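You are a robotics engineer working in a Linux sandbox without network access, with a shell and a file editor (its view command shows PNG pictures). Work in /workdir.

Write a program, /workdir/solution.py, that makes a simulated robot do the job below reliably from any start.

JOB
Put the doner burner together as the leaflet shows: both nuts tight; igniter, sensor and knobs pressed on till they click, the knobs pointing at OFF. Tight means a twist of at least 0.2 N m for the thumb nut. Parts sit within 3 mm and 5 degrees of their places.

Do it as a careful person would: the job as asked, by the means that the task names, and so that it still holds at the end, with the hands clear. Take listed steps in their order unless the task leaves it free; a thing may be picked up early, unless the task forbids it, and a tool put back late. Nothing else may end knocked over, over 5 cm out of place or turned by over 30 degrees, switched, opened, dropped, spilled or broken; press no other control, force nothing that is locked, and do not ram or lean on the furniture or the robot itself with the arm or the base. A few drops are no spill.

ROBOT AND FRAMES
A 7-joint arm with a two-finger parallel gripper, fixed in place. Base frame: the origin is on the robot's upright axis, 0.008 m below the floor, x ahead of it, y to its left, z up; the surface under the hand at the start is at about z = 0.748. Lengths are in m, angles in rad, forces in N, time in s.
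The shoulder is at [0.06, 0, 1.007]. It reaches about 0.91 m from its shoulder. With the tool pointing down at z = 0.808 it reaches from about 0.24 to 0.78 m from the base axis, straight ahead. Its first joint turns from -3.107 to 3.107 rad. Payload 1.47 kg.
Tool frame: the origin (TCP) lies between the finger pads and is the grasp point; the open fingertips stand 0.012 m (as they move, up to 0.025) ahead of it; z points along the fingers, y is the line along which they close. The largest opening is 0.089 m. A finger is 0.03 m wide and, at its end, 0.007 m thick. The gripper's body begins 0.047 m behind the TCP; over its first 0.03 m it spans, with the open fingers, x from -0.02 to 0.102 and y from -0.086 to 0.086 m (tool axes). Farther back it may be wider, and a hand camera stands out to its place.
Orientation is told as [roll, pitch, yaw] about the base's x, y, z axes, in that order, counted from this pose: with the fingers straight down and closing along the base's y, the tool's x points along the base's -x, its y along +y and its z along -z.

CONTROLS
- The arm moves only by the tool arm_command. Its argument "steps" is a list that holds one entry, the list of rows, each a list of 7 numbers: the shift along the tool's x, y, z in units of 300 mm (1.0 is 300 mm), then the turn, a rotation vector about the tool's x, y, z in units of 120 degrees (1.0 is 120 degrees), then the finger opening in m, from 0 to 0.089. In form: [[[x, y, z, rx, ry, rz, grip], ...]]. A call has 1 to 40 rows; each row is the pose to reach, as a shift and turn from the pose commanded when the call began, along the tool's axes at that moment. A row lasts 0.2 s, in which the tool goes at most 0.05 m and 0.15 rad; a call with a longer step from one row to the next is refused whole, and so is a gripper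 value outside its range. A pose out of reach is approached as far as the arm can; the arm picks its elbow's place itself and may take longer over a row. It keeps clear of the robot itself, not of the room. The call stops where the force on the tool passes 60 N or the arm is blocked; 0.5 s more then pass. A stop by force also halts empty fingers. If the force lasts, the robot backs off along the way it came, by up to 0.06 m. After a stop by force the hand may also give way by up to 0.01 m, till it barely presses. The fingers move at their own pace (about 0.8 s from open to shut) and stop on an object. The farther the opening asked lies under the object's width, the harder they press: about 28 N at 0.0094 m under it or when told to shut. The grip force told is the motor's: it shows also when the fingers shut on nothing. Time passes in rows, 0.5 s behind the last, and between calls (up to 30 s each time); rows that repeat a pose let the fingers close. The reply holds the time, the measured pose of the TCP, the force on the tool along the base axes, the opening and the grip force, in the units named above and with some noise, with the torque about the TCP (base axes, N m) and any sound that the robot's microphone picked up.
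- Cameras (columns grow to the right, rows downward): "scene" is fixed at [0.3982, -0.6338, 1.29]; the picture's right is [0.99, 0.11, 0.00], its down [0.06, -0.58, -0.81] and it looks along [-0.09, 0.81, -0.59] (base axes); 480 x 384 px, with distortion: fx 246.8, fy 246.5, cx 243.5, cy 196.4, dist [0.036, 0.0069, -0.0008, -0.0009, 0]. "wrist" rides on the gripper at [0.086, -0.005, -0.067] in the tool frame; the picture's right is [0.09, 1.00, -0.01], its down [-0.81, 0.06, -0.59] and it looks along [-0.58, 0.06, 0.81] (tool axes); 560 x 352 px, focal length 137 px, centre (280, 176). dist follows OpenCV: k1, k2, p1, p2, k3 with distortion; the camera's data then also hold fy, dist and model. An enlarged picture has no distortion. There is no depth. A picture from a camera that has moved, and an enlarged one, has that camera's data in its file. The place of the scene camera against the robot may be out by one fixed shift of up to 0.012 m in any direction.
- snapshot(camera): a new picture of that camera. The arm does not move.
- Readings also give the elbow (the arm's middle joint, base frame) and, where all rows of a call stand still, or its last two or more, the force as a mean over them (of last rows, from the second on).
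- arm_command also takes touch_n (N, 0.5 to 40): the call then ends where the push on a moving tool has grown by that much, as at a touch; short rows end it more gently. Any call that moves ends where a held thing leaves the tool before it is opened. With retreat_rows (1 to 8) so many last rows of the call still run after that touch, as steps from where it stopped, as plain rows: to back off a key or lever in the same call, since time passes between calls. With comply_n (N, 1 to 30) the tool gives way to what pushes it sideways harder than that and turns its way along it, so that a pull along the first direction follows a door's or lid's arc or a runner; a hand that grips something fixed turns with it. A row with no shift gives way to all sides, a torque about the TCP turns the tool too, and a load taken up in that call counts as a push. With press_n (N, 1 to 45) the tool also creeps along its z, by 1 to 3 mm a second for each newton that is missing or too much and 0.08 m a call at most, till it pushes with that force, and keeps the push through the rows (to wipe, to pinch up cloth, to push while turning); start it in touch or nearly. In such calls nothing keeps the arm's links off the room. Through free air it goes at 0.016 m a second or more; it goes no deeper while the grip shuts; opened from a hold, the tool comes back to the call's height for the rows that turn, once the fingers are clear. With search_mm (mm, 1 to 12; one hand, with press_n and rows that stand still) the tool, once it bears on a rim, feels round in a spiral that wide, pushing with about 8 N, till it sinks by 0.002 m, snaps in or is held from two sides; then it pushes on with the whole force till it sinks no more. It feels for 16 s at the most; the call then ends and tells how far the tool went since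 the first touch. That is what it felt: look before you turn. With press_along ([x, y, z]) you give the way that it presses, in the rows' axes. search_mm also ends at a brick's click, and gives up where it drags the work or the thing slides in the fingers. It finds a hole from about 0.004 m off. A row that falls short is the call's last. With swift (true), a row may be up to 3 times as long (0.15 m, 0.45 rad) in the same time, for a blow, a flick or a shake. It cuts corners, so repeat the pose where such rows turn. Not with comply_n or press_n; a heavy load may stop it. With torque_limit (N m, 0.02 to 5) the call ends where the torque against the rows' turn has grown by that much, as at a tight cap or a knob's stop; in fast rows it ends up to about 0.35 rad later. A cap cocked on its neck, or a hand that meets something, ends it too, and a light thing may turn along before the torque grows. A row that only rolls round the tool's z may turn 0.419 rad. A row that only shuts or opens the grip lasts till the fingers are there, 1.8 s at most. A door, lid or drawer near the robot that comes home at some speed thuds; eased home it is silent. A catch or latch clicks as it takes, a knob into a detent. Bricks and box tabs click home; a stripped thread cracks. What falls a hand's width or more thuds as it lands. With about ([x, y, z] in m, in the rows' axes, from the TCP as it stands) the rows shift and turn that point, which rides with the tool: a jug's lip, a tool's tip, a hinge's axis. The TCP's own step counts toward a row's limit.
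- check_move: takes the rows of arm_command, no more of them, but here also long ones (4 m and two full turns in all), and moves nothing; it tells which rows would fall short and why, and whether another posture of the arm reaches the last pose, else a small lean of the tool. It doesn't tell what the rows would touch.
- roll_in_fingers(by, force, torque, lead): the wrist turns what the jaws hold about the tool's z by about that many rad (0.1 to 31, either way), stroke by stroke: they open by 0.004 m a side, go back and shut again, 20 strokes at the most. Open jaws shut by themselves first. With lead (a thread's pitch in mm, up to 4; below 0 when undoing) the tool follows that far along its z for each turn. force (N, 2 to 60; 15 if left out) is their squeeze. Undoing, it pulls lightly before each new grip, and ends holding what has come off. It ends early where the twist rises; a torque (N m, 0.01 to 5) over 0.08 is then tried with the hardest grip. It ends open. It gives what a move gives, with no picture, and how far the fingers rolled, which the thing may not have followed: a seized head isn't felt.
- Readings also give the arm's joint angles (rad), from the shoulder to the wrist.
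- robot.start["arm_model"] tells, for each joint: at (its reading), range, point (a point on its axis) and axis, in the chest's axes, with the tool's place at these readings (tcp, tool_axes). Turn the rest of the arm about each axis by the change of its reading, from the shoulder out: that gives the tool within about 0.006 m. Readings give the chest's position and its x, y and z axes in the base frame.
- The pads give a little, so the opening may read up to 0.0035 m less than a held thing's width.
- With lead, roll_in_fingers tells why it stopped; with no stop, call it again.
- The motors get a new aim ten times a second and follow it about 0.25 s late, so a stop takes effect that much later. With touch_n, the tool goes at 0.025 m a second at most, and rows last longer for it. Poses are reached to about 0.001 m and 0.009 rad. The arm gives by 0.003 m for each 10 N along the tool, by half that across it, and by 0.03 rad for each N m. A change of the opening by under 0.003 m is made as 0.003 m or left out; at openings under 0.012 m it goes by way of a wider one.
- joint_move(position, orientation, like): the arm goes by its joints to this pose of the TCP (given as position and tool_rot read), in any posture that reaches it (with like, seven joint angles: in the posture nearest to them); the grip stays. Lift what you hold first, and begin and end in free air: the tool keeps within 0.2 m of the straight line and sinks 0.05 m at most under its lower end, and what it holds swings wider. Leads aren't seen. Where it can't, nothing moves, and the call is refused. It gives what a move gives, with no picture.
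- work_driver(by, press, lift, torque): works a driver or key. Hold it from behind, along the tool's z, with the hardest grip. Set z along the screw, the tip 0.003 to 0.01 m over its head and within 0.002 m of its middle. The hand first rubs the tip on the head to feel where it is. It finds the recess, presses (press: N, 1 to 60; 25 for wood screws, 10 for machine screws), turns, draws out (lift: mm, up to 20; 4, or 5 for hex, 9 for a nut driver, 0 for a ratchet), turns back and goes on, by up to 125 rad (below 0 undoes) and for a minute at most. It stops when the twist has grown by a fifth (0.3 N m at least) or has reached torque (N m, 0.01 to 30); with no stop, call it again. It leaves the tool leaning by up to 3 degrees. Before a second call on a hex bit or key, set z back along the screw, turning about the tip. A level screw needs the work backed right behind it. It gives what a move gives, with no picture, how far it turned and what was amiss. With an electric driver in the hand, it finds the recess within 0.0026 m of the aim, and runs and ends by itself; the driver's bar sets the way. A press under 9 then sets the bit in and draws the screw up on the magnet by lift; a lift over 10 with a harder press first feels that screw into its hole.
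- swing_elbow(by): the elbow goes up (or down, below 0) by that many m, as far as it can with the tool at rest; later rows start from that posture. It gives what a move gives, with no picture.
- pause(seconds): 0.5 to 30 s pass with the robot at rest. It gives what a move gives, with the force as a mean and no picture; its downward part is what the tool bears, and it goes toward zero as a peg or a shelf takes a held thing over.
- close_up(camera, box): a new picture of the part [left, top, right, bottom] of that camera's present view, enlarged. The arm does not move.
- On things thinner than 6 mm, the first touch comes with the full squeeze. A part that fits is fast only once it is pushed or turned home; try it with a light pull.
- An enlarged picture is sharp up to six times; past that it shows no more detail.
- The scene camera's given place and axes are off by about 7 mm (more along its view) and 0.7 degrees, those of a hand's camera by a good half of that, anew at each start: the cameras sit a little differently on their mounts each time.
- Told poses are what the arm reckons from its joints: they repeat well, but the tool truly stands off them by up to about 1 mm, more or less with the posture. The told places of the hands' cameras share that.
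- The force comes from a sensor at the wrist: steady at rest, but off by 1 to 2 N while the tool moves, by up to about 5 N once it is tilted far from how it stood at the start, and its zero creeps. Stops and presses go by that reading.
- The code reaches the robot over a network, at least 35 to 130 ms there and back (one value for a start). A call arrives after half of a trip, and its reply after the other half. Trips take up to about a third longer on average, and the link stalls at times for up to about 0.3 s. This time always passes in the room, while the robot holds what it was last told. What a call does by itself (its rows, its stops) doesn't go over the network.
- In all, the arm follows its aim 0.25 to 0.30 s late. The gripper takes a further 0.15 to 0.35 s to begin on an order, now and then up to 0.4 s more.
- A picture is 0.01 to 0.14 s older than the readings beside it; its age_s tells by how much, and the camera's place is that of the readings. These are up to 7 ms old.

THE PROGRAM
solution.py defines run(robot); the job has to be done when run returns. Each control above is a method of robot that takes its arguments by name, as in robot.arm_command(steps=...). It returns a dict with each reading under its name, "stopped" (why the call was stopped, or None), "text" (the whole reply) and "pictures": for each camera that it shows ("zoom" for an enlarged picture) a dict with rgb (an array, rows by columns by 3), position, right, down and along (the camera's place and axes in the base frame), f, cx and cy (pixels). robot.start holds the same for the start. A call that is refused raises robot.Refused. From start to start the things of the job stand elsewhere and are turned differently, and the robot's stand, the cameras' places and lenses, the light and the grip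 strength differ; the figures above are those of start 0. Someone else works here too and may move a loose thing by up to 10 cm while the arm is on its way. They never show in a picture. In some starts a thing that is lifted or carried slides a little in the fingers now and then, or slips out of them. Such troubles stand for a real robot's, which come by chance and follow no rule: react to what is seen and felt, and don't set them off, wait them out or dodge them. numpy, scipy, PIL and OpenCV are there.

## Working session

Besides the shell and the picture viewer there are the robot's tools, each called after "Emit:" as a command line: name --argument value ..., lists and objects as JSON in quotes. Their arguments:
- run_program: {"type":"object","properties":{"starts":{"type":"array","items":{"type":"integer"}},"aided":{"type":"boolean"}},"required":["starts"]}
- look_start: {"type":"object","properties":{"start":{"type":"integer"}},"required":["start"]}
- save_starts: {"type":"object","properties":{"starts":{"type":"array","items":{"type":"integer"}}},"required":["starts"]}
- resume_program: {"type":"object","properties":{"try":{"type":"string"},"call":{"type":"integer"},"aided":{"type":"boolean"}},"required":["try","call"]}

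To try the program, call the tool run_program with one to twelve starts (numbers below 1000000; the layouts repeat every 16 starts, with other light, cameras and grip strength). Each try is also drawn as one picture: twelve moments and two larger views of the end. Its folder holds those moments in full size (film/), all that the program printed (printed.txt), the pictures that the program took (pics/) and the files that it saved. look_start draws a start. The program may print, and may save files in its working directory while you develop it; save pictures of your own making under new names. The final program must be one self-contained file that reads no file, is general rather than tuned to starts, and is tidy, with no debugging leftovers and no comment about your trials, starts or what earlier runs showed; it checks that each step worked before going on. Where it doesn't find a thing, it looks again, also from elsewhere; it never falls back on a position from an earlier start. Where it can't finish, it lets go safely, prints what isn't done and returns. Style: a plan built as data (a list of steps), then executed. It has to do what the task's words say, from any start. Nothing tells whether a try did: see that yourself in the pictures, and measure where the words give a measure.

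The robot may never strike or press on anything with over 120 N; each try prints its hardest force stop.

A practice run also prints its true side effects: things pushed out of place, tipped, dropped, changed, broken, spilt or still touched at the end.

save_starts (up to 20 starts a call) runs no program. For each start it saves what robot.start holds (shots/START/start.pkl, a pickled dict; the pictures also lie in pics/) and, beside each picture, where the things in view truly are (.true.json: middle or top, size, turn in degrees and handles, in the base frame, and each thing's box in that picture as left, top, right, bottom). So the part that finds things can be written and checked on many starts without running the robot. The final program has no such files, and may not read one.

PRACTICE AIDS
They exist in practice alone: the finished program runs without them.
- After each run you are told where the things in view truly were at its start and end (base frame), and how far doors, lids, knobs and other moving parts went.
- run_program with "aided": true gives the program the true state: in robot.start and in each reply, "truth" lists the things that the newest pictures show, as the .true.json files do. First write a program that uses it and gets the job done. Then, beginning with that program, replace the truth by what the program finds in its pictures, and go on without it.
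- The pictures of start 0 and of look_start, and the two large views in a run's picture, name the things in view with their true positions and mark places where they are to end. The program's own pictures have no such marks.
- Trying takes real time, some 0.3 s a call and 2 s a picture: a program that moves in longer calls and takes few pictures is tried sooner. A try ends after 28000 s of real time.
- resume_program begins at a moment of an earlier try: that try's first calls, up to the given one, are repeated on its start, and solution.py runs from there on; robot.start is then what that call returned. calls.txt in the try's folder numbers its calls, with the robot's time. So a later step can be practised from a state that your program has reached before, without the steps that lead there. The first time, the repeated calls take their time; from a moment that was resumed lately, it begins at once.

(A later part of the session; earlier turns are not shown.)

```bash
cd /workdir && grep -A150 "DROP sensor" runs/034_start80/log.txt | grep -E "RECOG|PICK|PRINT|REST|stopped|match pick" | sed 's/  */ /g' | cut -c1-210 | head -48; grep -m1 -B3 "DRAG spacer" runs/034_start79/log.txt | grep RECOG | cut -c1-60; grep -h -B8 -E "did not get hold of the spacer|met something on their way to the (guard|knob|spacer)" runs/034_start{78,83,84}/log.txt | grep -E "PICK|match pick|PRINT|stopped|grip<" | sed 's/  */ /g' | cut -c1-200
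```

```text
PRINT DROP sensor [ 0.5473 -0.0534 0.8167] h70
PRINT sensor: dropped
 REST rest[0.4655 0.1543 0.7543] yaw114 tilt0 [([0.467, 0.154, 0.755], -66.0)]
 RECOG inspect v[51, 52] sensor[ 0.5469 -0.0538 0.7702] yaw0 tilt0 -> sensor[ 0.5409 -0.0318 0.7528] yaw-167 tilt91 0.91 TRUE d[ 0.1 -0.2 0.2] yaw12 tilt90
PRINT DRAG sensor[ 0.5409 -0.0318 0.7528] yaw-167 tilt91
 t241.1 lower<drag [ 0.5415 -0.0318 0.7832] y-1.83 l0.00 q3 0.01 q7 -1.38 F [-0.3 0. 1.8] T [0.02 0.01 0. ] w0.0 22 stopped in row 9: TOUCH
 t242.2 lower<drag [ 0.541 -0.0318 0.7833] y-1.83 l0.00 q3 0.01 q7 -1.37 F [0. 0. 1.8] T [ 0.01 0.03 -0.01] w0.0 22 stopped in row 3: TOUCH
 REST rest[0.4718 0.143 0.7543] yaw111 tilt0 [([0.472, 0.143, 0.755], -69.0)]
 RECOG inspect v[54, 55] sensor[ 0.5313 -0.0549 0.7528] yaw-167 tilt91 -> sensor[ 0.536 -0.0523 0.753 ] yaw-167 tilt90 0.84 TRUE d[ 0. -0.7 -0. ] yaw12 tilt90
 PICK sensor[ 0.536 -0.0523 0.753 ] yaw-167 tilt90 lean16 roll1.1 play5
 match pick v[56] 0.77 sensor[ 0.5359 -0.0525 0.753 ] yaw-167 tilt90 TRUE d[ 0.1 -0.5 -0. ] yaw12 tilt90
 t275.0 lower<pick [ 0.5289 -0.05 0.7842] y1.80 l0.27 q3 0.10 q7 0.79 F [-0.2 -0.9 2.3] T [ 0.07 0.02 -0.01] w15.6 0 stopped in row 5: TOUCH
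 t276.1 lower<pick [ 0.5288 -0.0502 0.7848] y1.80 l0.27 q3 0.10 q7 0.79 F [-0.5 -0.3 2.3] T [0.03 0.01 0. ] w15.6 0 stopped in row 2: TOUCH
PRINT sensor: the fingers met something on their way to the sensor
 REST rest[0.4716 0.1435 0.7543] yaw112 tilt0 [([0.472, 0.143, 0.755], -69.0)]
 RECOG inspect v[58, 59] sensor[ 0.536 -0.0523 0.753 ] yaw-167 tilt90 -> sensor[ 0.5355 -0.0524 0.752 ] yaw-167 tilt90 0.77 TRUE d[ 0.5 -0.6 1. ] yaw12 tilt90
PRINT DRAG sensor[ 0.5355 -0.0524 0.752 ] yaw-167 tilt90
 t307.1 lower<drag [ 0.5364 -0.0526 0.7826] y1.57 l0.00 q3 -0.07 q7 1.43 F [-0.1 -0.1 0. ] T [ 0.01 -0.02 0. ] w0.0 23 stopped in row 7: TOUCH
 t308.3 lower<drag [ 0.5367 -0.0525 0.7826] y1.57 l0.00 q3 -0.07 q7 1.43 F [0.3 0.1 0.1] T [-0.02 0.03 0. ] w0.0 22 stopped in row 3: TOUCH
 REST rest[0.4717 0.1435 0.7543] yaw111 tilt0 [([0.472, 0.143, 0.755], -69.0)]
 RECOG inspect v[61, 62] sensor[ 0.5259 -0.0755 0.752 ] yaw-167 tilt90 -> sensor[ 0.5296 -0.0737 0.7527] yaw-167 tilt90 0.85 TRUE d[ 0.4 -0.3 0.3] yaw-168 tilt90
 PICK sensor[ 0.5296 -0.0737 0.7527] yaw-167 tilt90 lean0 roll-0.4 play14
 match pick v[63] 0.79 sensor[ 0.5296 -0.0738 0.7527] yaw-168 tilt90 TRUE d[ 0.4 -0.2 0.3] yaw-168 tilt90
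 t338.0 lower<pick [ 0.5295 -0.0725 0.7773] y-2.92 l0.01 q3 -0.01 q7 -0.38 F [ 0.1 -0.3 1.6] T [0.05 0.03 0. ] w62.3 1 stopped in row 4: TOUCH
 t339.1 lower<pick [ 0.5297 -0.0724 0.7777] y-2.92 l0.00 q3 -0.01 q7 -0.38 F [ 0. -0.3 1.8] T [0.05 0.04 0. ] w62.3 0 stopped in row 1: TOUCH
PRINT sensor: the fingers met something on their way to the sensor
 REST rest[0.4714 0.1449 0.7543] yaw111 tilt0 [([0.472, 0.144, 0.755], -69.0)]
 RECOG inspect v[65, 66] sensor[ 0.5296 -0.0737 0.7527] yaw-167 tilt90 -> sensor[ 0.5296 -0.0736 0.7527] yaw-168 tilt90 0.88 TRUE d[ 0.4 -0.4 0.3] yaw-168 tilt90
 PICK sensor[ 0.5296 -0.0736 0.7527] yaw-168 tilt90 lean37 roll-0.5 play9
 match pick v[67] 0.81 sensor[ 0.5302 -0.0734 0.7527] yaw-168 tilt90 TRUE d[-0.2 -0.6 0.3] yaw-168 tilt90
 t358.6 lower<pick [ 0.5238 -0.0729 0.7824] y-2.93 l0.65 q3 0.18 q7 -2.43 F [ 0.1 -0.9 2.3] T [0.04 0.09 0.02] w57.8 0 stopped in row 5: TOUCH
 t359.6 lower<pick [ 0.5245 -0.0732 0.7828] y-2.93 l0.65 q3 0.18 q7 -2.43 F [ 0.4 -0.8 1.9] T [ 0.04 0.04 -0.02] w57.4 0 stopped in row 2: TOUCH
PRINT sensor: the fingers met something on their way to the sensor
 REST rest[0.4719 0.1453 0.7543] yaw111 tilt0 [([0.473, 0.145, 0.755], -69.0)]
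 RECOG inspect v[69, 70] sensor[ 0.5296 -0.0736 0.7527] yaw-168 tilt90 -> sensor[ 0.5295 -0.0736 0.7527] yaw-167 tilt90 0.79 TRUE d[ 0.5 -0.4 0.3] yaw-168 tilt90
 PICK sensor[ 0.5295 -0.0736 0.7527] yaw-167 tilt90 lean37 roll2.6 play9
 match pick v[71] 0.81 sensor[ 0.5298 -0.0735 0.7527] yaw-167 tilt90 TRUE d[ 0.2 -0.5 0.3] yaw-168 tilt90
 t392.3 lower<pick [ 0.5239 -0.0743 0.7825] y0.23 l0.64 q3 0.33 q7 0.68 F [-0.2 -0.3 1.9] T [ 0.05 0.04 -0.01] w57.8 1 stopped in row 5: TOUCH
 t393.4 lower<pick [ 0.5235 -0.0742 0.7826] y0.23 l0.65 q3 0.31 q7 0.65 F [ 0. -0.5 2. ] T [0.04 0.06 0.01] w57.8 0 stopped in row 2: TOUCH
PRINT sensor: the fingers met something on their way to the sensor
 REST rest[0.4715 0.1475 0.7542] yaw111 tilt0 [([0.473, 0.146, 0.755], -69.0)]
 RECOG inspect v[73, 74] sensor[ 0.5295 -0.0736 0.7527] yaw-167 tilt90 -> sensor[ 0.5296 -0.0734 0.7525] yaw-168 tilt90 0.87 TRUE d[ 0.4 -0.6 0.5] yaw-168 tilt90
 PICK sensor[ 0.5296 -0.0734 0.7525] yaw-168 tilt90 lean30 roll1.0 play9
 match pick v[75] 0.84 sensor[ 0.5296 -0.0729 0.7525] yaw-167 tilt90 TRUE d[ 0.4 -1.1 0.5] yaw-168 tilt90
 t423.6 go<settle [ 0.5303 -0.082 0.8053] y1.80 l0.52 q3 0.23 q7 0.73 F [ 0.5 -0.6 0.6] T [0.05 0.05 0.02] w20.5 0 stops so far: 1, the hardest at 60 N stopped in row 3: the force on the tool passed its limit a
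PRINT sensor: the arm was stopped (stopped in row 3: the force on the tool passed its limit at 60 N (the readings are from after the stop); the commanded pose is now the measured one)
 REST rest[0.4713 0.1479 0.7542] yaw111 tilt0 [([0.473, 0.146, 0.755], -69.0)]
 RECOG inspect v[77, 78] sensor[ 0.5296 -0.0734 0.7525] yaw-168 tilt90 -> sensor[ 0.5298 -0.0738 0.7528] yaw-167 tilt91 0.87 TRUE d[ 0.2 -0.2 0.2] yaw-168 tilt90
  RECOG inspect v[76, 77] spacer[0.5876 0.0915 0.7464] yaw-0
 PICK spacer[ 0.5021 -0.2815 0.7552] yaw-0 tilt0 lean4 roll-0.6 play14
 match pick v[88] 0.91 spacer[ 0.502 -0.2815 0.7552] yaw-0 tilt0 TRUE d[1. 0.5 0.8] yaw-125 tilt0
 t518.8 grip<pick [ 0.501 -0.2815 0.7769] y-3.14 l0.07 q3 -0.17 q7 -0.72 F [-0.1 -0.4 0.3] T [ 0.06 -0.01 0. ] w8.4 0
 t520.5 grip<pick [ 0.501 -0.2815 0.7769] y-3.14 l0.07 q3 -0.17 q7 -0.72 F [-0.1 -0.4 0.3] T [ 0.06 -0.01 0. ] w32.3 0
PRINT spacer 2: the fingers did not get hold of the spacer
 PICK guard[0.5662 0.1256 0.7484] yaw106 tilt0 lean0 roll1.5 play5
 match pick v[118] 0.83 guard[0.5662 0.1256 0.7484] yaw106 tilt0 TRUE d[0.8 0.4 0.6] yaw106 tilt0
 t739.5 lower<pick [0.5674 0.1253 0.7713] y1.85 l0.01 q3 0.21 q7 1.65 F [-0.3 -0.2 1.3] T [ 0.04 -0.01 -0.02] w61.2 0 stopped in row 4: TOUCH
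 t740.6 lower<pick [0.5675 0.1254 0.7714] y1.85 l0.01 q3 0.21 q7 1.65 F [ 0.1 -0.3 0.5] T [ 0.05 0.03 -0.01] w61.2 0 stopped in row 1: TOUCH
PRINT guard: the fingers met something on their way to the guard
 PICK knob[ 0.7425 -0.0358 0.7578] yaw-40 tilt0 lean0 roll1.2 play14
 match pick v[157] 0.82 knob[ 0.7425 -0.0356 0.7578] yaw-40 tilt0 TRUE d[0.5 0.6 2.2] yaw-41 tilt0
 t1036.4 lower<pick [ 0.7428 -0.0356 0.797 ] y1.92 l0.01 q3 -0.20 q7 1.09 F [ 0. -0.6 1.2] T [0.08 0.02 0. ] w52.1 0 stopped in row 4: TOUCH
 t1037.4 lower<pick [ 0.7428 -0.0355 0.7971] y1.92 l0.01 q3 -0.20 q7 1.09 F [-0.3 -0.6 1. ] T [0.08 0. 0. ] w52.1 1 stopped in row 2: TOUCH
PRINT knob 1: the fingers met something on their way to the knob
 PICK spacer[ 0.3548 -0.2803 0.7593] yaw0 tilt0 lean0 roll0.0 play14
 match pick v[66] 0.92 spacer[ 0.3547 -0.2805 0.7593] yaw0 tilt0 TRUE d[ 0.3 -0.5 0.7] yaw-52 tilt0
 t317.5 grip<pick [ 0.3547 -0.2804 0.7796] y2.36 l0.00 q3 -0.01 q7 0.03 F [-0.2 0. -0.4] T [ 0. -0.02 0. ] w8.0 0
 t318.9 grip<pick [ 0.3548 -0.2804 0.7796] y2.36 l0.00 q3 -0.01 q7 0.03 F [-0.2 0. -0.4] T [ 0. -0.03 0. ] w32.0 0
PRINT spacer 1: the fingers did not get hold of the spacer
 PICK spacer[ 0.6436 -0.0792 0.7528] yaw-0 tilt0 lean8 roll-1.5 play14
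 match pick v[74] 0.85 spacer[ 0.6436 -0.0797 0.7528] yaw-0 tilt0 TRUE d[0.4 0.7 1.2] yaw-100 tilt0
 t395.5 lower<pick [ 0.646 -0.0708 0.7938] y-1.83 l0.14 q3 0.20 q7 -1.50 F [-0.3 0. 0.3] T [-0.01 0.02 0.01] w32.0 0 stopped in row 4: TOUCH
 t396.6 lower<pick [ 0.646 -0.0707 0.7938] y-1.83 l0.14 q3 0.20 q7 -1.50 F [-0.6 0. 0. ] T [ 0.03 -0.03 0.02] w32.0 0 stopped in row 2: TOUCH
PRINT spacer 1: the fingers met something on their way to the spacer
```

```bash
cd /workdir && cp -r src tmp/src_v7 && wc -l src/*.py && cat build.py
```

```text
   105 src/a_base.py
   175 src/b_solids.py
   100 src/c_shapes.py
    89 src/collect.py
   176 src/d_vision.py
    75 src/dbg.py
    23 src/drop.py
   205 src/e_arm.py
    86 src/exp1.py
    75 src/exp2.py
    26 src/exp3.py
   201 src/f_search.py
    63 src/g_eye.py
   210 src/h_scene.py
   191 src/i_grasps.py
    27 src/j_plan.py
   209 src/k_looking.py
   323 src/l_fitting.py
    35 src/m_run.py
    33 src/tight.py
    19 src/xp.py
  2446 total
"""build.py [extra pieces...] -> solution.py = src/[a-y]_*.py + extras (src/NAME.py)"""
import sys,glob
fs=sorted(glob.glob('/workdir/src/[a-y]_*.py'))+[f'/workdir/src/{n}.py' for n in sys.argv[1:]]
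t=''.join(open(f).read() for f in fs); compile(t,'solution.py','exec'); open('/workdir/solution.py','w').write(t); print(len(t.splitlines()),'lines')
```

```bash
cd /workdir && cat src/a_base.py src/e_arm.py
```

```text
"""Puts the doner burner together as its leaflet shows.

The hand camera is calibrated on the burner case, every part is found by fitting its
shape to the edges in close-up pictures, and a list of steps (PLAN) is worked through.
Shapes are given in mm at nominal size; everything else is in m, rad, N and the base frame.
"""
from dataclasses import dataclass, field, replace
from functools import cached_property, lru_cache
from itertools import product, takewhile

import cv2
import numpy as np
from scipy import ndimage
from scipy.spatial import KDTree
from scipy.spatial.transform import Rotation

UP = np.array([0.0, 0.0, 1.0])
MM = 0.001


class Trouble(Exception):
    """An action did not work out; its step may be tried again."""


class Lost(Exception):
    """The job cannot go on."""


# ---------------------------------------------------------------- geometry

def turn(vector):
    return Rotation.from_rotvec(vector).as_matrix()


def turn_z(angle):
    return turn(UP * angle)


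def turn_vector(matrix):
    return Rotation.from_matrix(matrix).as_rotvec()


def norm(v):
    return np.linalg.norm(v, axis=-1)


def unit(v):
    v = np.asarray(v, float)
    return v / (norm(v)[..., None] + 1e-12)


def wrap(angle):
    return (angle + np.pi) % (2 * np.pi) - np.pi


def turns(count, first=0.0):
    return first + np.arange(count) * 2 * np.pi / count


def heading(angle):
    return np.stack([np.cos(angle), np.sin(angle), np.zeros_like(angle)], -1)


def bearing(v):
    return np.arctan2(v[1], v[0])


def angle_between(a, b):
    return np.arctan2(norm(np.cross(a, b)), np.dot(a, b))


def swing(a, b):
    """The shortest turn, as a rotation vector, that takes direction a to b."""
    return unit(np.cross(a, b)) * angle_between(a, b)


@dataclass(frozen=True, eq=False)
class Pose:
    p: np.ndarray = field(default_factory=lambda: np.zeros(3))
    R: np.ndarray = field(default_factory=lambda: np.eye(3))

    def __mul__(self, other):
        return Pose(self.R @ other.p + self.p, self.R @ other.R)

    def inverse(self):
        return Pose(-self.R.T @ self.p, self.R.T)

    def out(self, points):
        return np.asarray(points) @ self.R.T + self.p

    def into(self, points):
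        return (np.asarray(points) - self.p) @ self.R

    def shifted(self, by):
        return Pose(self.p + by, self.R)

    def turned(self, vector, about=None):
        about = self.p if about is None else about
        R = turn(vector)
        return Pose(about + R @ (self.p - about), R @ self.R)


def angle_off(a, b):
    """The angle by which two poses are turned against each other."""
    return norm(turn_vector(a.R @ b.R.T))


# ---------------------------------------------------------------- the arm

FINGERS_DOWN = np.diag([-1.0, 1.0, -1.0])
SHOULDER = np.array([0.06, 0.0, 1.007])
UPPER_ARM, FOREARM, FOREARM_KINK, WRIST_CRANK, HAND_LENGTH = 0.298, 0.351, 0.22, 0.076, 0.247
WIDE_OPEN = 0.089
ROW_SHIFT, ROW_TURN, MOST_ROWS = 0.045, 0.14, 40
MOST_STRETCH, MOST_ROLL = 0.642, 2.65
HARDEST_PUSH = 50.0


def attitude(yaw, lean=(0.0, 0.0, 0.0)):
    """Tool axes: fingers down, turned by yaw, then leaned by a level rotation vector."""
    return turn(lean) @ turn_z(yaw) @ FINGERS_DOWN


def yaw_and_lean(R):
    lean = swing(-UP, R[:, 2])
    return bearing(-(turn(-lean) @ R)[:, 0]), lean


def wrist_offset(pose):
    return pose.p - HAND_LENGTH * pose.R[:, 2] - SHOULDER


def stretch(pose):
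    """The distance from the shoulder to the wrist's joint that the pose takes."""
    offset = wrist_offset(pose)
    along = offset @ pose.R[:, 2]
    return np.hypot(along, np.sqrt(max(offset @ offset - along ** 2, 0)) - WRIST_CRANK)


def roll(pose):
    """Roughly the angle of the last joint; zero where the hand camera points away from the robot."""
    return wrap(bearing(wrist_offset(pose)) - np.pi - yaw_and_lean(pose.R)[0])


def wrist_joints(pose):
    """The angles of the last two joints with the elbow up."""
    fingers, offset = pose.R[:, 2], wrist_offset(pose)
    forearm = unit(offset)
    for _ in range(3):
        joint = offset - WRIST_CRANK * unit(forearm - (forearm @ fingers) * fingers)
        span = norm(joint)
        droop = np.arccos(min((span ** 2 + FOREARM ** 2 - UPPER_ARM ** 2) / (2 * span * FOREARM), 1))
        slope = np.arcsin(joint[2] / span) - droop - FOREARM_KINK
        forearm = np.cos(slope) * heading(bearing(joint)) + np.sin(slope) * UP
    rough = roll(pose)
    return angle_between(forearm, fingers), rough - wrap(bearing(forearm @ pose.R) + rough)


def reachable(pose):
    """Whether the arm gets there without straightening its wrist, which could make it flip over."""
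    if stretch(pose) > MOST_STRETCH or abs(roll(pose)) > MOST_ROLL or norm(wrist_offset(pose)[:2]) < 0.19:
        return False
    bend, last = wrist_joints(pose)
    return bend > 0.22 and abs(last) < MOST_ROLL + 0.22


def outward(point, angle):
    """The rotation vector that leans the fingers away from the robot."""
    return np.cross(heading(bearing(point - SHOULDER)), UP) * angle


def leaned(pose, about=None, most_stretch=MOST_STRETCH):
    """The pose leaned outward about a point just as far as the arm needs to reach it."""
    step = outward(pose.p, 0.01)
    for _ in range(100):
        if stretch(pose) < most_stretch:
            break
        pose = pose.turned(step, about)
    return pose


def poses_between(a, b, pace=ROW_SHIFT):
    """Poses on the straight way from a to b, turning the way that the last joint allows."""
    (yaw, lean), (last_yaw, last_lean) = yaw_and_lean(a.R), yaw_and_lean(b.R)
    allowed = wrap(bearing(wrist_offset(b)) - bearing(wrist_offset(a))) - roll(b) + roll(a)
    change = allowed + wrap(last_yaw - yaw - allowed)
    n = int(max(norm(b.p - a.p) / pace, (abs(change) + norm(last_lean - lean)) / ROW_TURN)) + 1
    poses = [Pose(a.p + t * (b.p - a.p), attitude(yaw + t * change, lean + t * (last_lean - lean)))
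             for t in np.arange(1, n + 1) / n]
    return [leaned(pose, most_stretch=MOST_STRETCH + 0.003) for pose in poses]


class Arm:
    """Moves the tool to poses in the base frame and keeps the last readings."""

    def __init__(self, robot):
        self.robot = robot
        self.opening = WIDE_OPEN
        self.heard = ""
        self.read(robot.start)
        self.aim = self.pose

    def read(self, reply):
        self.reply = reply
        self.pose = Pose(np.array(reply["position"], float),
                         Rotation.from_euler("xyz", reply["tool_rot"]).as_matrix() @ FINGERS_DOWN)
        self.force = np.array(reply.get("mean force", reply["ft_force"]), float)
        self.torque = np.array(reply["ft_torque"], float)
        self.width = reply["grip_width"]
        self.heard += "".join(line for line in reply["text"].splitlines() if line.startswith("heard"))
        return reply

    def follow(self, poses, **options):
        """Runs through the poses, a row each. Tells whether the call was stopped on its way."""
        for first in range(0, len(poses), MOST_ROWS):
            part = poses[first:first + MOST_ROWS]
            steps = [self.aim.inverse() * pose for pose in part]
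            rows = [[*(s.p / 0.3), *(turn_vector(s.R) / np.radians(120)), self.opening] for s in steps]
            reply = self.read(self.robot.arm_command(steps=[np.round(rows, 8).tolist()], **options))
            self.aim = part[-1]
            if reply["stopped"] or "out of reach" in reply["text"]:
                self.aim = self.pose
                return True
        return False

    def move(self, pose, pace=ROW_SHIFT, **options):
        return self.follow(poses_between(self.aim, pose, pace), **options)

    def grip(self, opening):
        self.opening = float(np.clip(opening, 0, WIDE_OPEN))
        self.follow([self.aim] * 2)
        return self.width

    def go(self, pose, pace=ROW_SHIFT):
        if self.move(pose, pace) and self.reply["stopped"]:
            raise Trouble(f"the arm was stopped ({self.reply['stopped']})")

    def settle(self, pose):
        """Goes to a pose in free air and takes out what is left of the error."""
        self.go(pose, 0.02)
        for _ in range(2):
            shift, twist = self.pose.p - pose.p, turn_vector(self.pose.R @ pose.R.T)
            if norm(shift) < 0.7 * MM and norm(twist) < 0.008:
                break
            self.aim = pose.shifted(0.8 * shift).turned(0.8 * twist)
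            self.go(pose)

    def lower(self, pose, pace=0.003):
        """Goes slowly to the pose or till something bears the tool. Gives the height that is left."""
        for _ in range(5):
            height = self.pose.p[2]
            if not self.move(pose, pace, touch_n=3.5) or height - self.pose.p[2] < MM:
                break
        return self.pose.p[2] - pose.p[2]

    def insert(self, pose, near_enough, searches):
        """Lowers the tool to the pose, feeling for the way where it sticks. Tells whether it came near enough."""
        left = self.lower(pose)
        for _ in range(searches):
            if left > near_enough:
                self.follow([self.aim] * 5, press_n=6, press_along=(-UP @ self.aim.R).tolist(), search_mm=3.5)
                self.aim = self.pose
                left = self.lower(self.aim.shifted(UP * (pose.p - self.aim.p)))
        return left <= near_enough

    def push_till_snap(self):
        """Pushes down harder and harder, steering against the arm's bending, and eases off the same way."""
        start, free = self.pose, self.force
        aims, bends, pushes = [self.aim], [], []
        drift = np.zeros(3)
        while "snap" not in self.heard and norm(self.aim.p - self.pose.p) < 0.032 and start.p[2] - self.pose.p[2] < 0.01:
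            astray = (self.pose.p - start.p - 0.3 * MM * (self.force - free)) * [1, 1, 0]
            drift += 0.3 * astray
            askew = turn_vector(self.pose.R @ start.R.T)
            aims.append(self.aim.shifted(-0.0018 * UP - 0.7 * astray - drift).turned(-0.7 * askew))
            if self.follow(aims[-1:]):
                break
            bends.append([*(self.aim.p - self.pose.p), *turn_vector(self.aim.R @ self.pose.R.T)])
            pushes.append(self.force[2] - free[2])
            if max(pushes) < 2.5:
                del aims[:-1]
        way = aims[::-1]
        if "snap" not in self.heard and pushes and 15 < pushes[-1] < HARDEST_PUSH:
            give = np.polyfit(pushes, bends, 1)[0]
            further = [way[0].shifted(more * give[:3]).turned(more * give[3:])
                       for more in np.linspace(0, HARDEST_PUSH - pushes[-1], 9)]
            way = further + further[-1:] * 3 + further[::-2] + way
        self.follow(way)

    def swing_to(self, pose):
        """Goes by the joints to a pose high in free air, ending with the elbow up."""
        like = [bearing(wrist_offset(pose)), 0.1, 0, 1.9, 0, 1.2, roll(pose)]
        orientation = Rotation.from_matrix(pose.R @ FINGERS_DOWN).as_euler("xyz")
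        try:
            self.read(self.robot.joint_move(position=pose.p.tolist(), orientation=orientation.tolist(),
                                            like=np.array(like).tolist()))
            self.aim = self.pose
        except self.robot.Refused:
            self.go(pose)

    def unfold(self):
        """Takes up an easy posture from which all of the table is in reach."""
        angle = np.clip(bearing(self.pose.p - SHOULDER), -1, 1)
        self.swing_to(Pose(SHOULDER + 0.45 * heading(angle) + 0.1 * UP, attitude(angle - np.pi)))

    def keep_elbow_up(self):
        """Raises the elbow if it has swung aside. Tells whether the posture is a good one."""
        if abs(self.reply["joint angles"][2]) > 0.6:
            self.read(self.robot.swing_elbow(by=0.2))
        return abs(self.reply["joint angles"][2]) < 1.0
```

```bash
cd /workdir && cat src/i_grasps.py
```

```text
# ---------------------------------------------------------------- choosing grasps

@dataclass(frozen=True, eq=False)
class Hold:
    """A way to hold a part, in its own frame and in mm."""
    width: float
    turns: np.ndarray       # the turns about the part's axis in which it may be taken
    points: np.ndarray      # what the pads should cover, before that turn
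    spare: float = -np.inf  # the fingers stay this high above the part's foot; without it the part cannot be put in
    cost: float = 0.0
    line: tuple = (0, 1, 0)     # along which the fingers close, before that turn
    aside: float = 0.0          # how far the fingers keep off the middle


def round_hold(width, low, high, *rest):
    return Hold(width, turns(24), patch(0, 0, range(low, high)), *rest)


def end_holds(length):
    return [Hold(length, turns(1), patch(0, 0, length / 2), cost=0.6, line=(0, 0, way)) for way in (1, -1)]


def off_centre(holds):
    """The holds shifted along the pads, for parts that lie close to something."""
    return [replace(hold, aside=aside, cost=hold.cost + abs(aside) / 40)
            for hold in holds for aside in (-7, 7, -12, 12, -19, 19)]


def side(low, high, half=12):
    return patch(range(-half, half + 1, 3), 0, range(low, high))


PROBE_HOLDS = [round_hold(12, 17, 36, 17), round_hold(12, 26, 35, 3, 0.3), round_hold(12, 14, 34), *end_holds(51)]
HOLDS = {
    "tile": [Hold(45, turns(2), side(6, 13), 5.3), Hold(45, turns(2), side(3, 12)),
             Hold(65, turns(2, np.pi / 2), side(3, 12)),
             Hold(78.5, np.radians([50, -50, 130, -130]), side(3, 12, 6), cost=0.5)],
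    "igniter": PROBE_HOLDS,
    "sensor": PROBE_HOLDS,
    "spacer": [round_hold(18, 7, 22, 7), round_hold(18, 12, 22, 1, 0.3), round_hold(18, 8, 22), *end_holds(22)],
    "guard": [Hold(56, turns(2), side(-2, 8), -4)],
    "nut": [round_hold(27.5, 5, 14, 3.5), round_hold(27.5, 5, 13), *end_holds(14)],
    "knob": [Hold(12, turns(2, np.pi / 2), side(15, 27), 13.5), round_hold(38, 3, 11), *end_holds(28)],
}
SHOULDER_HOLD = round_hold(4, 39, 48, 40)
PRESS_HOLDS = {"igniter": SHOULDER_HOLD, "sensor": SHOULDER_HOLD, "knob": HOLDS["knob"][0]}
PITCHES = np.radians([0, 4, -4, 8, -8, 13, -13, 18, -18, 24, -24, 30, -30, 37, -37, 45, -45, 54, -54])
SET_TILTS = {   # the tilts at which a part may be let go; from the small ones it falls upright
    "tile": [0, 30], "igniter": [0, 90], "sensor": [0, 90], "spacer": [0, 20, 90], "guard": [],
    "nut": [0, 30, 90, 180], "knob": [0, 20, 40, 90, 130, 180]}
MOST_LEAN = 1.0
LEAST_ROOM = 0.0012


@dataclass(frozen=True, eq=False)
class Grasp:
    tool: Pose
    width: float
    opening: float
    cost: float


def grasp_of(part, hold, about, pitch, floor):
    """The grasp that covers most of the hold with the fingers over the floor, if there is any."""
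    closing = part.pose.R @ turn_z(about) @ hold.line
    if abs(closing[2]) > 0.3:
        return None
    along = turn(closing * pitch) @ unit(closing * closing[2] - UP)
    R = np.column_stack([np.cross(closing, along), closing, along])
    width = hold.width * part.scale * MM
    points = part.out(hold.points @ turn_z(about).T)
    offsets = patch(hold.aside or range(-14, 15), 0, np.arange(-2, 16, 0.5)) * MM
    tips = points.mean(0) + offsets @ R.T
    corners = tips[:, None] + np.outer([-0.016, 0.016], R[:, 0])
    free = corners[..., 2].min(1) - (width / 2 + 0.012) * abs(closing[2]) > floor
    free &= part.into(corners)[..., 2].min(1) >= hold.spare
    local = (points - tips[:, None]) @ R
    covered = ((np.abs(local[..., 0]) < 0.0135) & (local[..., 2] < -0.0005)).mean(1) * free
    best = (covered - 8 * np.abs(offsets[:, 0]) - 2 * offsets[:, 2]).argmax()
    if covered[best] < 0.2:
        return None
    tool = Pose(tips[best] - along * tip_depth(width), R)
    return Grasp(tool, width, width, hold.cost + 0.5 * (1 - covered[best]))


def lean_of(tool):
    return angle_between(-UP, tool.R[:, 2])


def strain(tool):
    """The cost of a pose for the arm: leaning, rolling and stretching."""
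    lean = lean_of(tool)
    if lean > MOST_LEAN or not reachable(tool):
        return np.inf
    return lean + 2 * max(lean - 0.6, 0) ** 2 + 0.02 * roll(tool) ** 2 + 4 * max(stretch(tool) - 0.63, 0)


def crowding(room):
    return np.inf if room < LEAST_ROOM else max(1 - room / 0.009, 0) ** 2


def cheapest(options, further_cost):
    """Options are (cost, thing); further_cost(thing) gives (more cost, result) and is slow."""
    best = (np.inf, None)
    for cost, thing in sorted(options, key=lambda option: option[0]):
        if cost >= best[0]:
            break
        more, result = further_cost(thing)
        if cost + more < best[0]:
            best = (cost + more, result)
    return best


def least_crowded(options, width, obstacles, slack=0.0):
    """Of (cost, tool pose) options the cheapest in which the fingers can let go, with its cost."""
    return cheapest(options, lambda tool: (crowding(obstacles.room(hand(tool, width + 0.005)) + slack), tool))


def seatings(held, targets, rise, most_tilt):
    """The tool poses, with their costs, that lower the held part by rise onto one of the targets."""
    for target in targets:
        wanted = (target * held.pose.inverse()).shifted(UP * rise)
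        if stretch(wanted) < MOST_STRETCH + 0.3 * most_tilt:
            tool = leaned(wanted, target.p + UP * rise)
            tilt = angle_between(tool.R[:, 2], wanted.R[:, 2])
            if tilt <= most_tilt + 1e-6:
                yield strain(tool) + 5 * tilt, tool.shifted(-UP * rise)


def handy(part):
    """Whether the part lies turned so that the wrist can take it on from there."""
    away = heading(bearing(part.middle - SHOULDER))
    if part.axis[2] < 0.7:
        return -0.55 < unit(part.axis * [1, 1, 0]) @ away < 0.2
    return part.kind != "knob" or part.pose.R[:, 1] @ away > -0.3


def landings(held, width, spot):
    """The tool poses, with their costs, that set the held part down on the spot; upright is best."""
    if abs(held.axis[1]) > 0.9:
        lies = [FINGERS_DOWN @ held.pose.R]
    else:
        tilts = {sign * np.radians(angle) for angle in SET_TILTS[held.kind] for sign in (1, -1)}
        lies = [turn(tilt * held.pose.R[1]) for tilt in tilts]
    for part in (resting(held.kind, held.scale, R, spot) for R in lies):
        tool, tilt = part.pose * held.pose.inverse(), angle_between(part.axis, UP)
        fall = max(spot[2] + MM - hand(tool, width).bottom, 0)
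        if lean_of(tool) < MOST_LEAN and fall < 0.012:
            for yaw in np.outer(turns(12), UP):
                if handy(part.at(part.pose.turned(yaw, spot))):
                    turned = tool.turned(yaw, spot).shifted(fall * UP)
                    yield strain(turned) + tilt + 1.5 * tilt ** 2 + 40 * fall, turned


def best_grasp(part, holds, obstacles, release_cost, most_slant=np.pi):
    """The cheapest grasp, counting what release_cost(the part in the tool's frame, width) adds; or None."""
    floor = obstacles.table_z if part.kind == "guard" else max(part.bottom, obstacles.table_z)
    grasps = [grasp_of(part, hold, about, pitch, floor + 0.002 * (part.axis[2] > 0.7))
              for hold in holds for about in hold.turns for pitch in PITCHES]

    def slant(grasp):
        return angle_between(-part.axis, grasp.tool.R[:, 2])

    def further_cost(grasp):
        cost, play = min((crowding(obstacles.room(hand(grasp.tool, grasp.width + play))) + extra, play)
                         for play, extra in ((0.014, 0), (0.009, 0.1), (0.005, 0.4)))
        if np.isfinite(cost):
            cost += sum(angle_off(grasp.tool, tool) + 20 * norm(grasp.tool.p - tool.p) < 0.6 for tool in obstacles.balked)
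            cost += release_cost(part.at(grasp.tool.inverse() * part.pose), grasp.width) - slant(grasp)
        return cost, replace(grasp, opening=grasp.width + play)

    options = [(g.cost + strain(g.tool) + slant(g), g) for g in grasps if g and slant(g) < most_slant]
    return cheapest(options, further_cost)[1]


def best_drag(part, obstacles):
    """The pose in which the shut fingers can bear on the part, if any, and the shift that frees it most."""
    outline = KDTree(part.cloud[:, :2])
    points = obstacles.points[obstacles.points[:, 2] > part.bottom + 0.002]

    def hemmed_in(shift):
        gaps, _ = outline.query((points - shift)[:, :2])
        return np.exp((0.6 * (points[:, 2] - part.bottom) - gaps) / 0.01).sum()

    shift = min(0.025 * heading(turns(16)), key=hemmed_in)
    tips = [np.append(part.middle[:2], part.top) + ahead * shift for ahead in (0, 0.15, 0.4)]
    tools = [(leaned(Pose(tip + tip_depth(0) * UP, attitude(yaw)), tip), tip) for yaw in turns(24) for tip in tips]
    options = [(strain(tool) + 30 * norm(tip - tips[0]), tool) for tool, tip in tools if abs(tool.into(tips[0])[1]) < 0.004]
    return least_crowded(options, 0, obstacles)[1], shift
```

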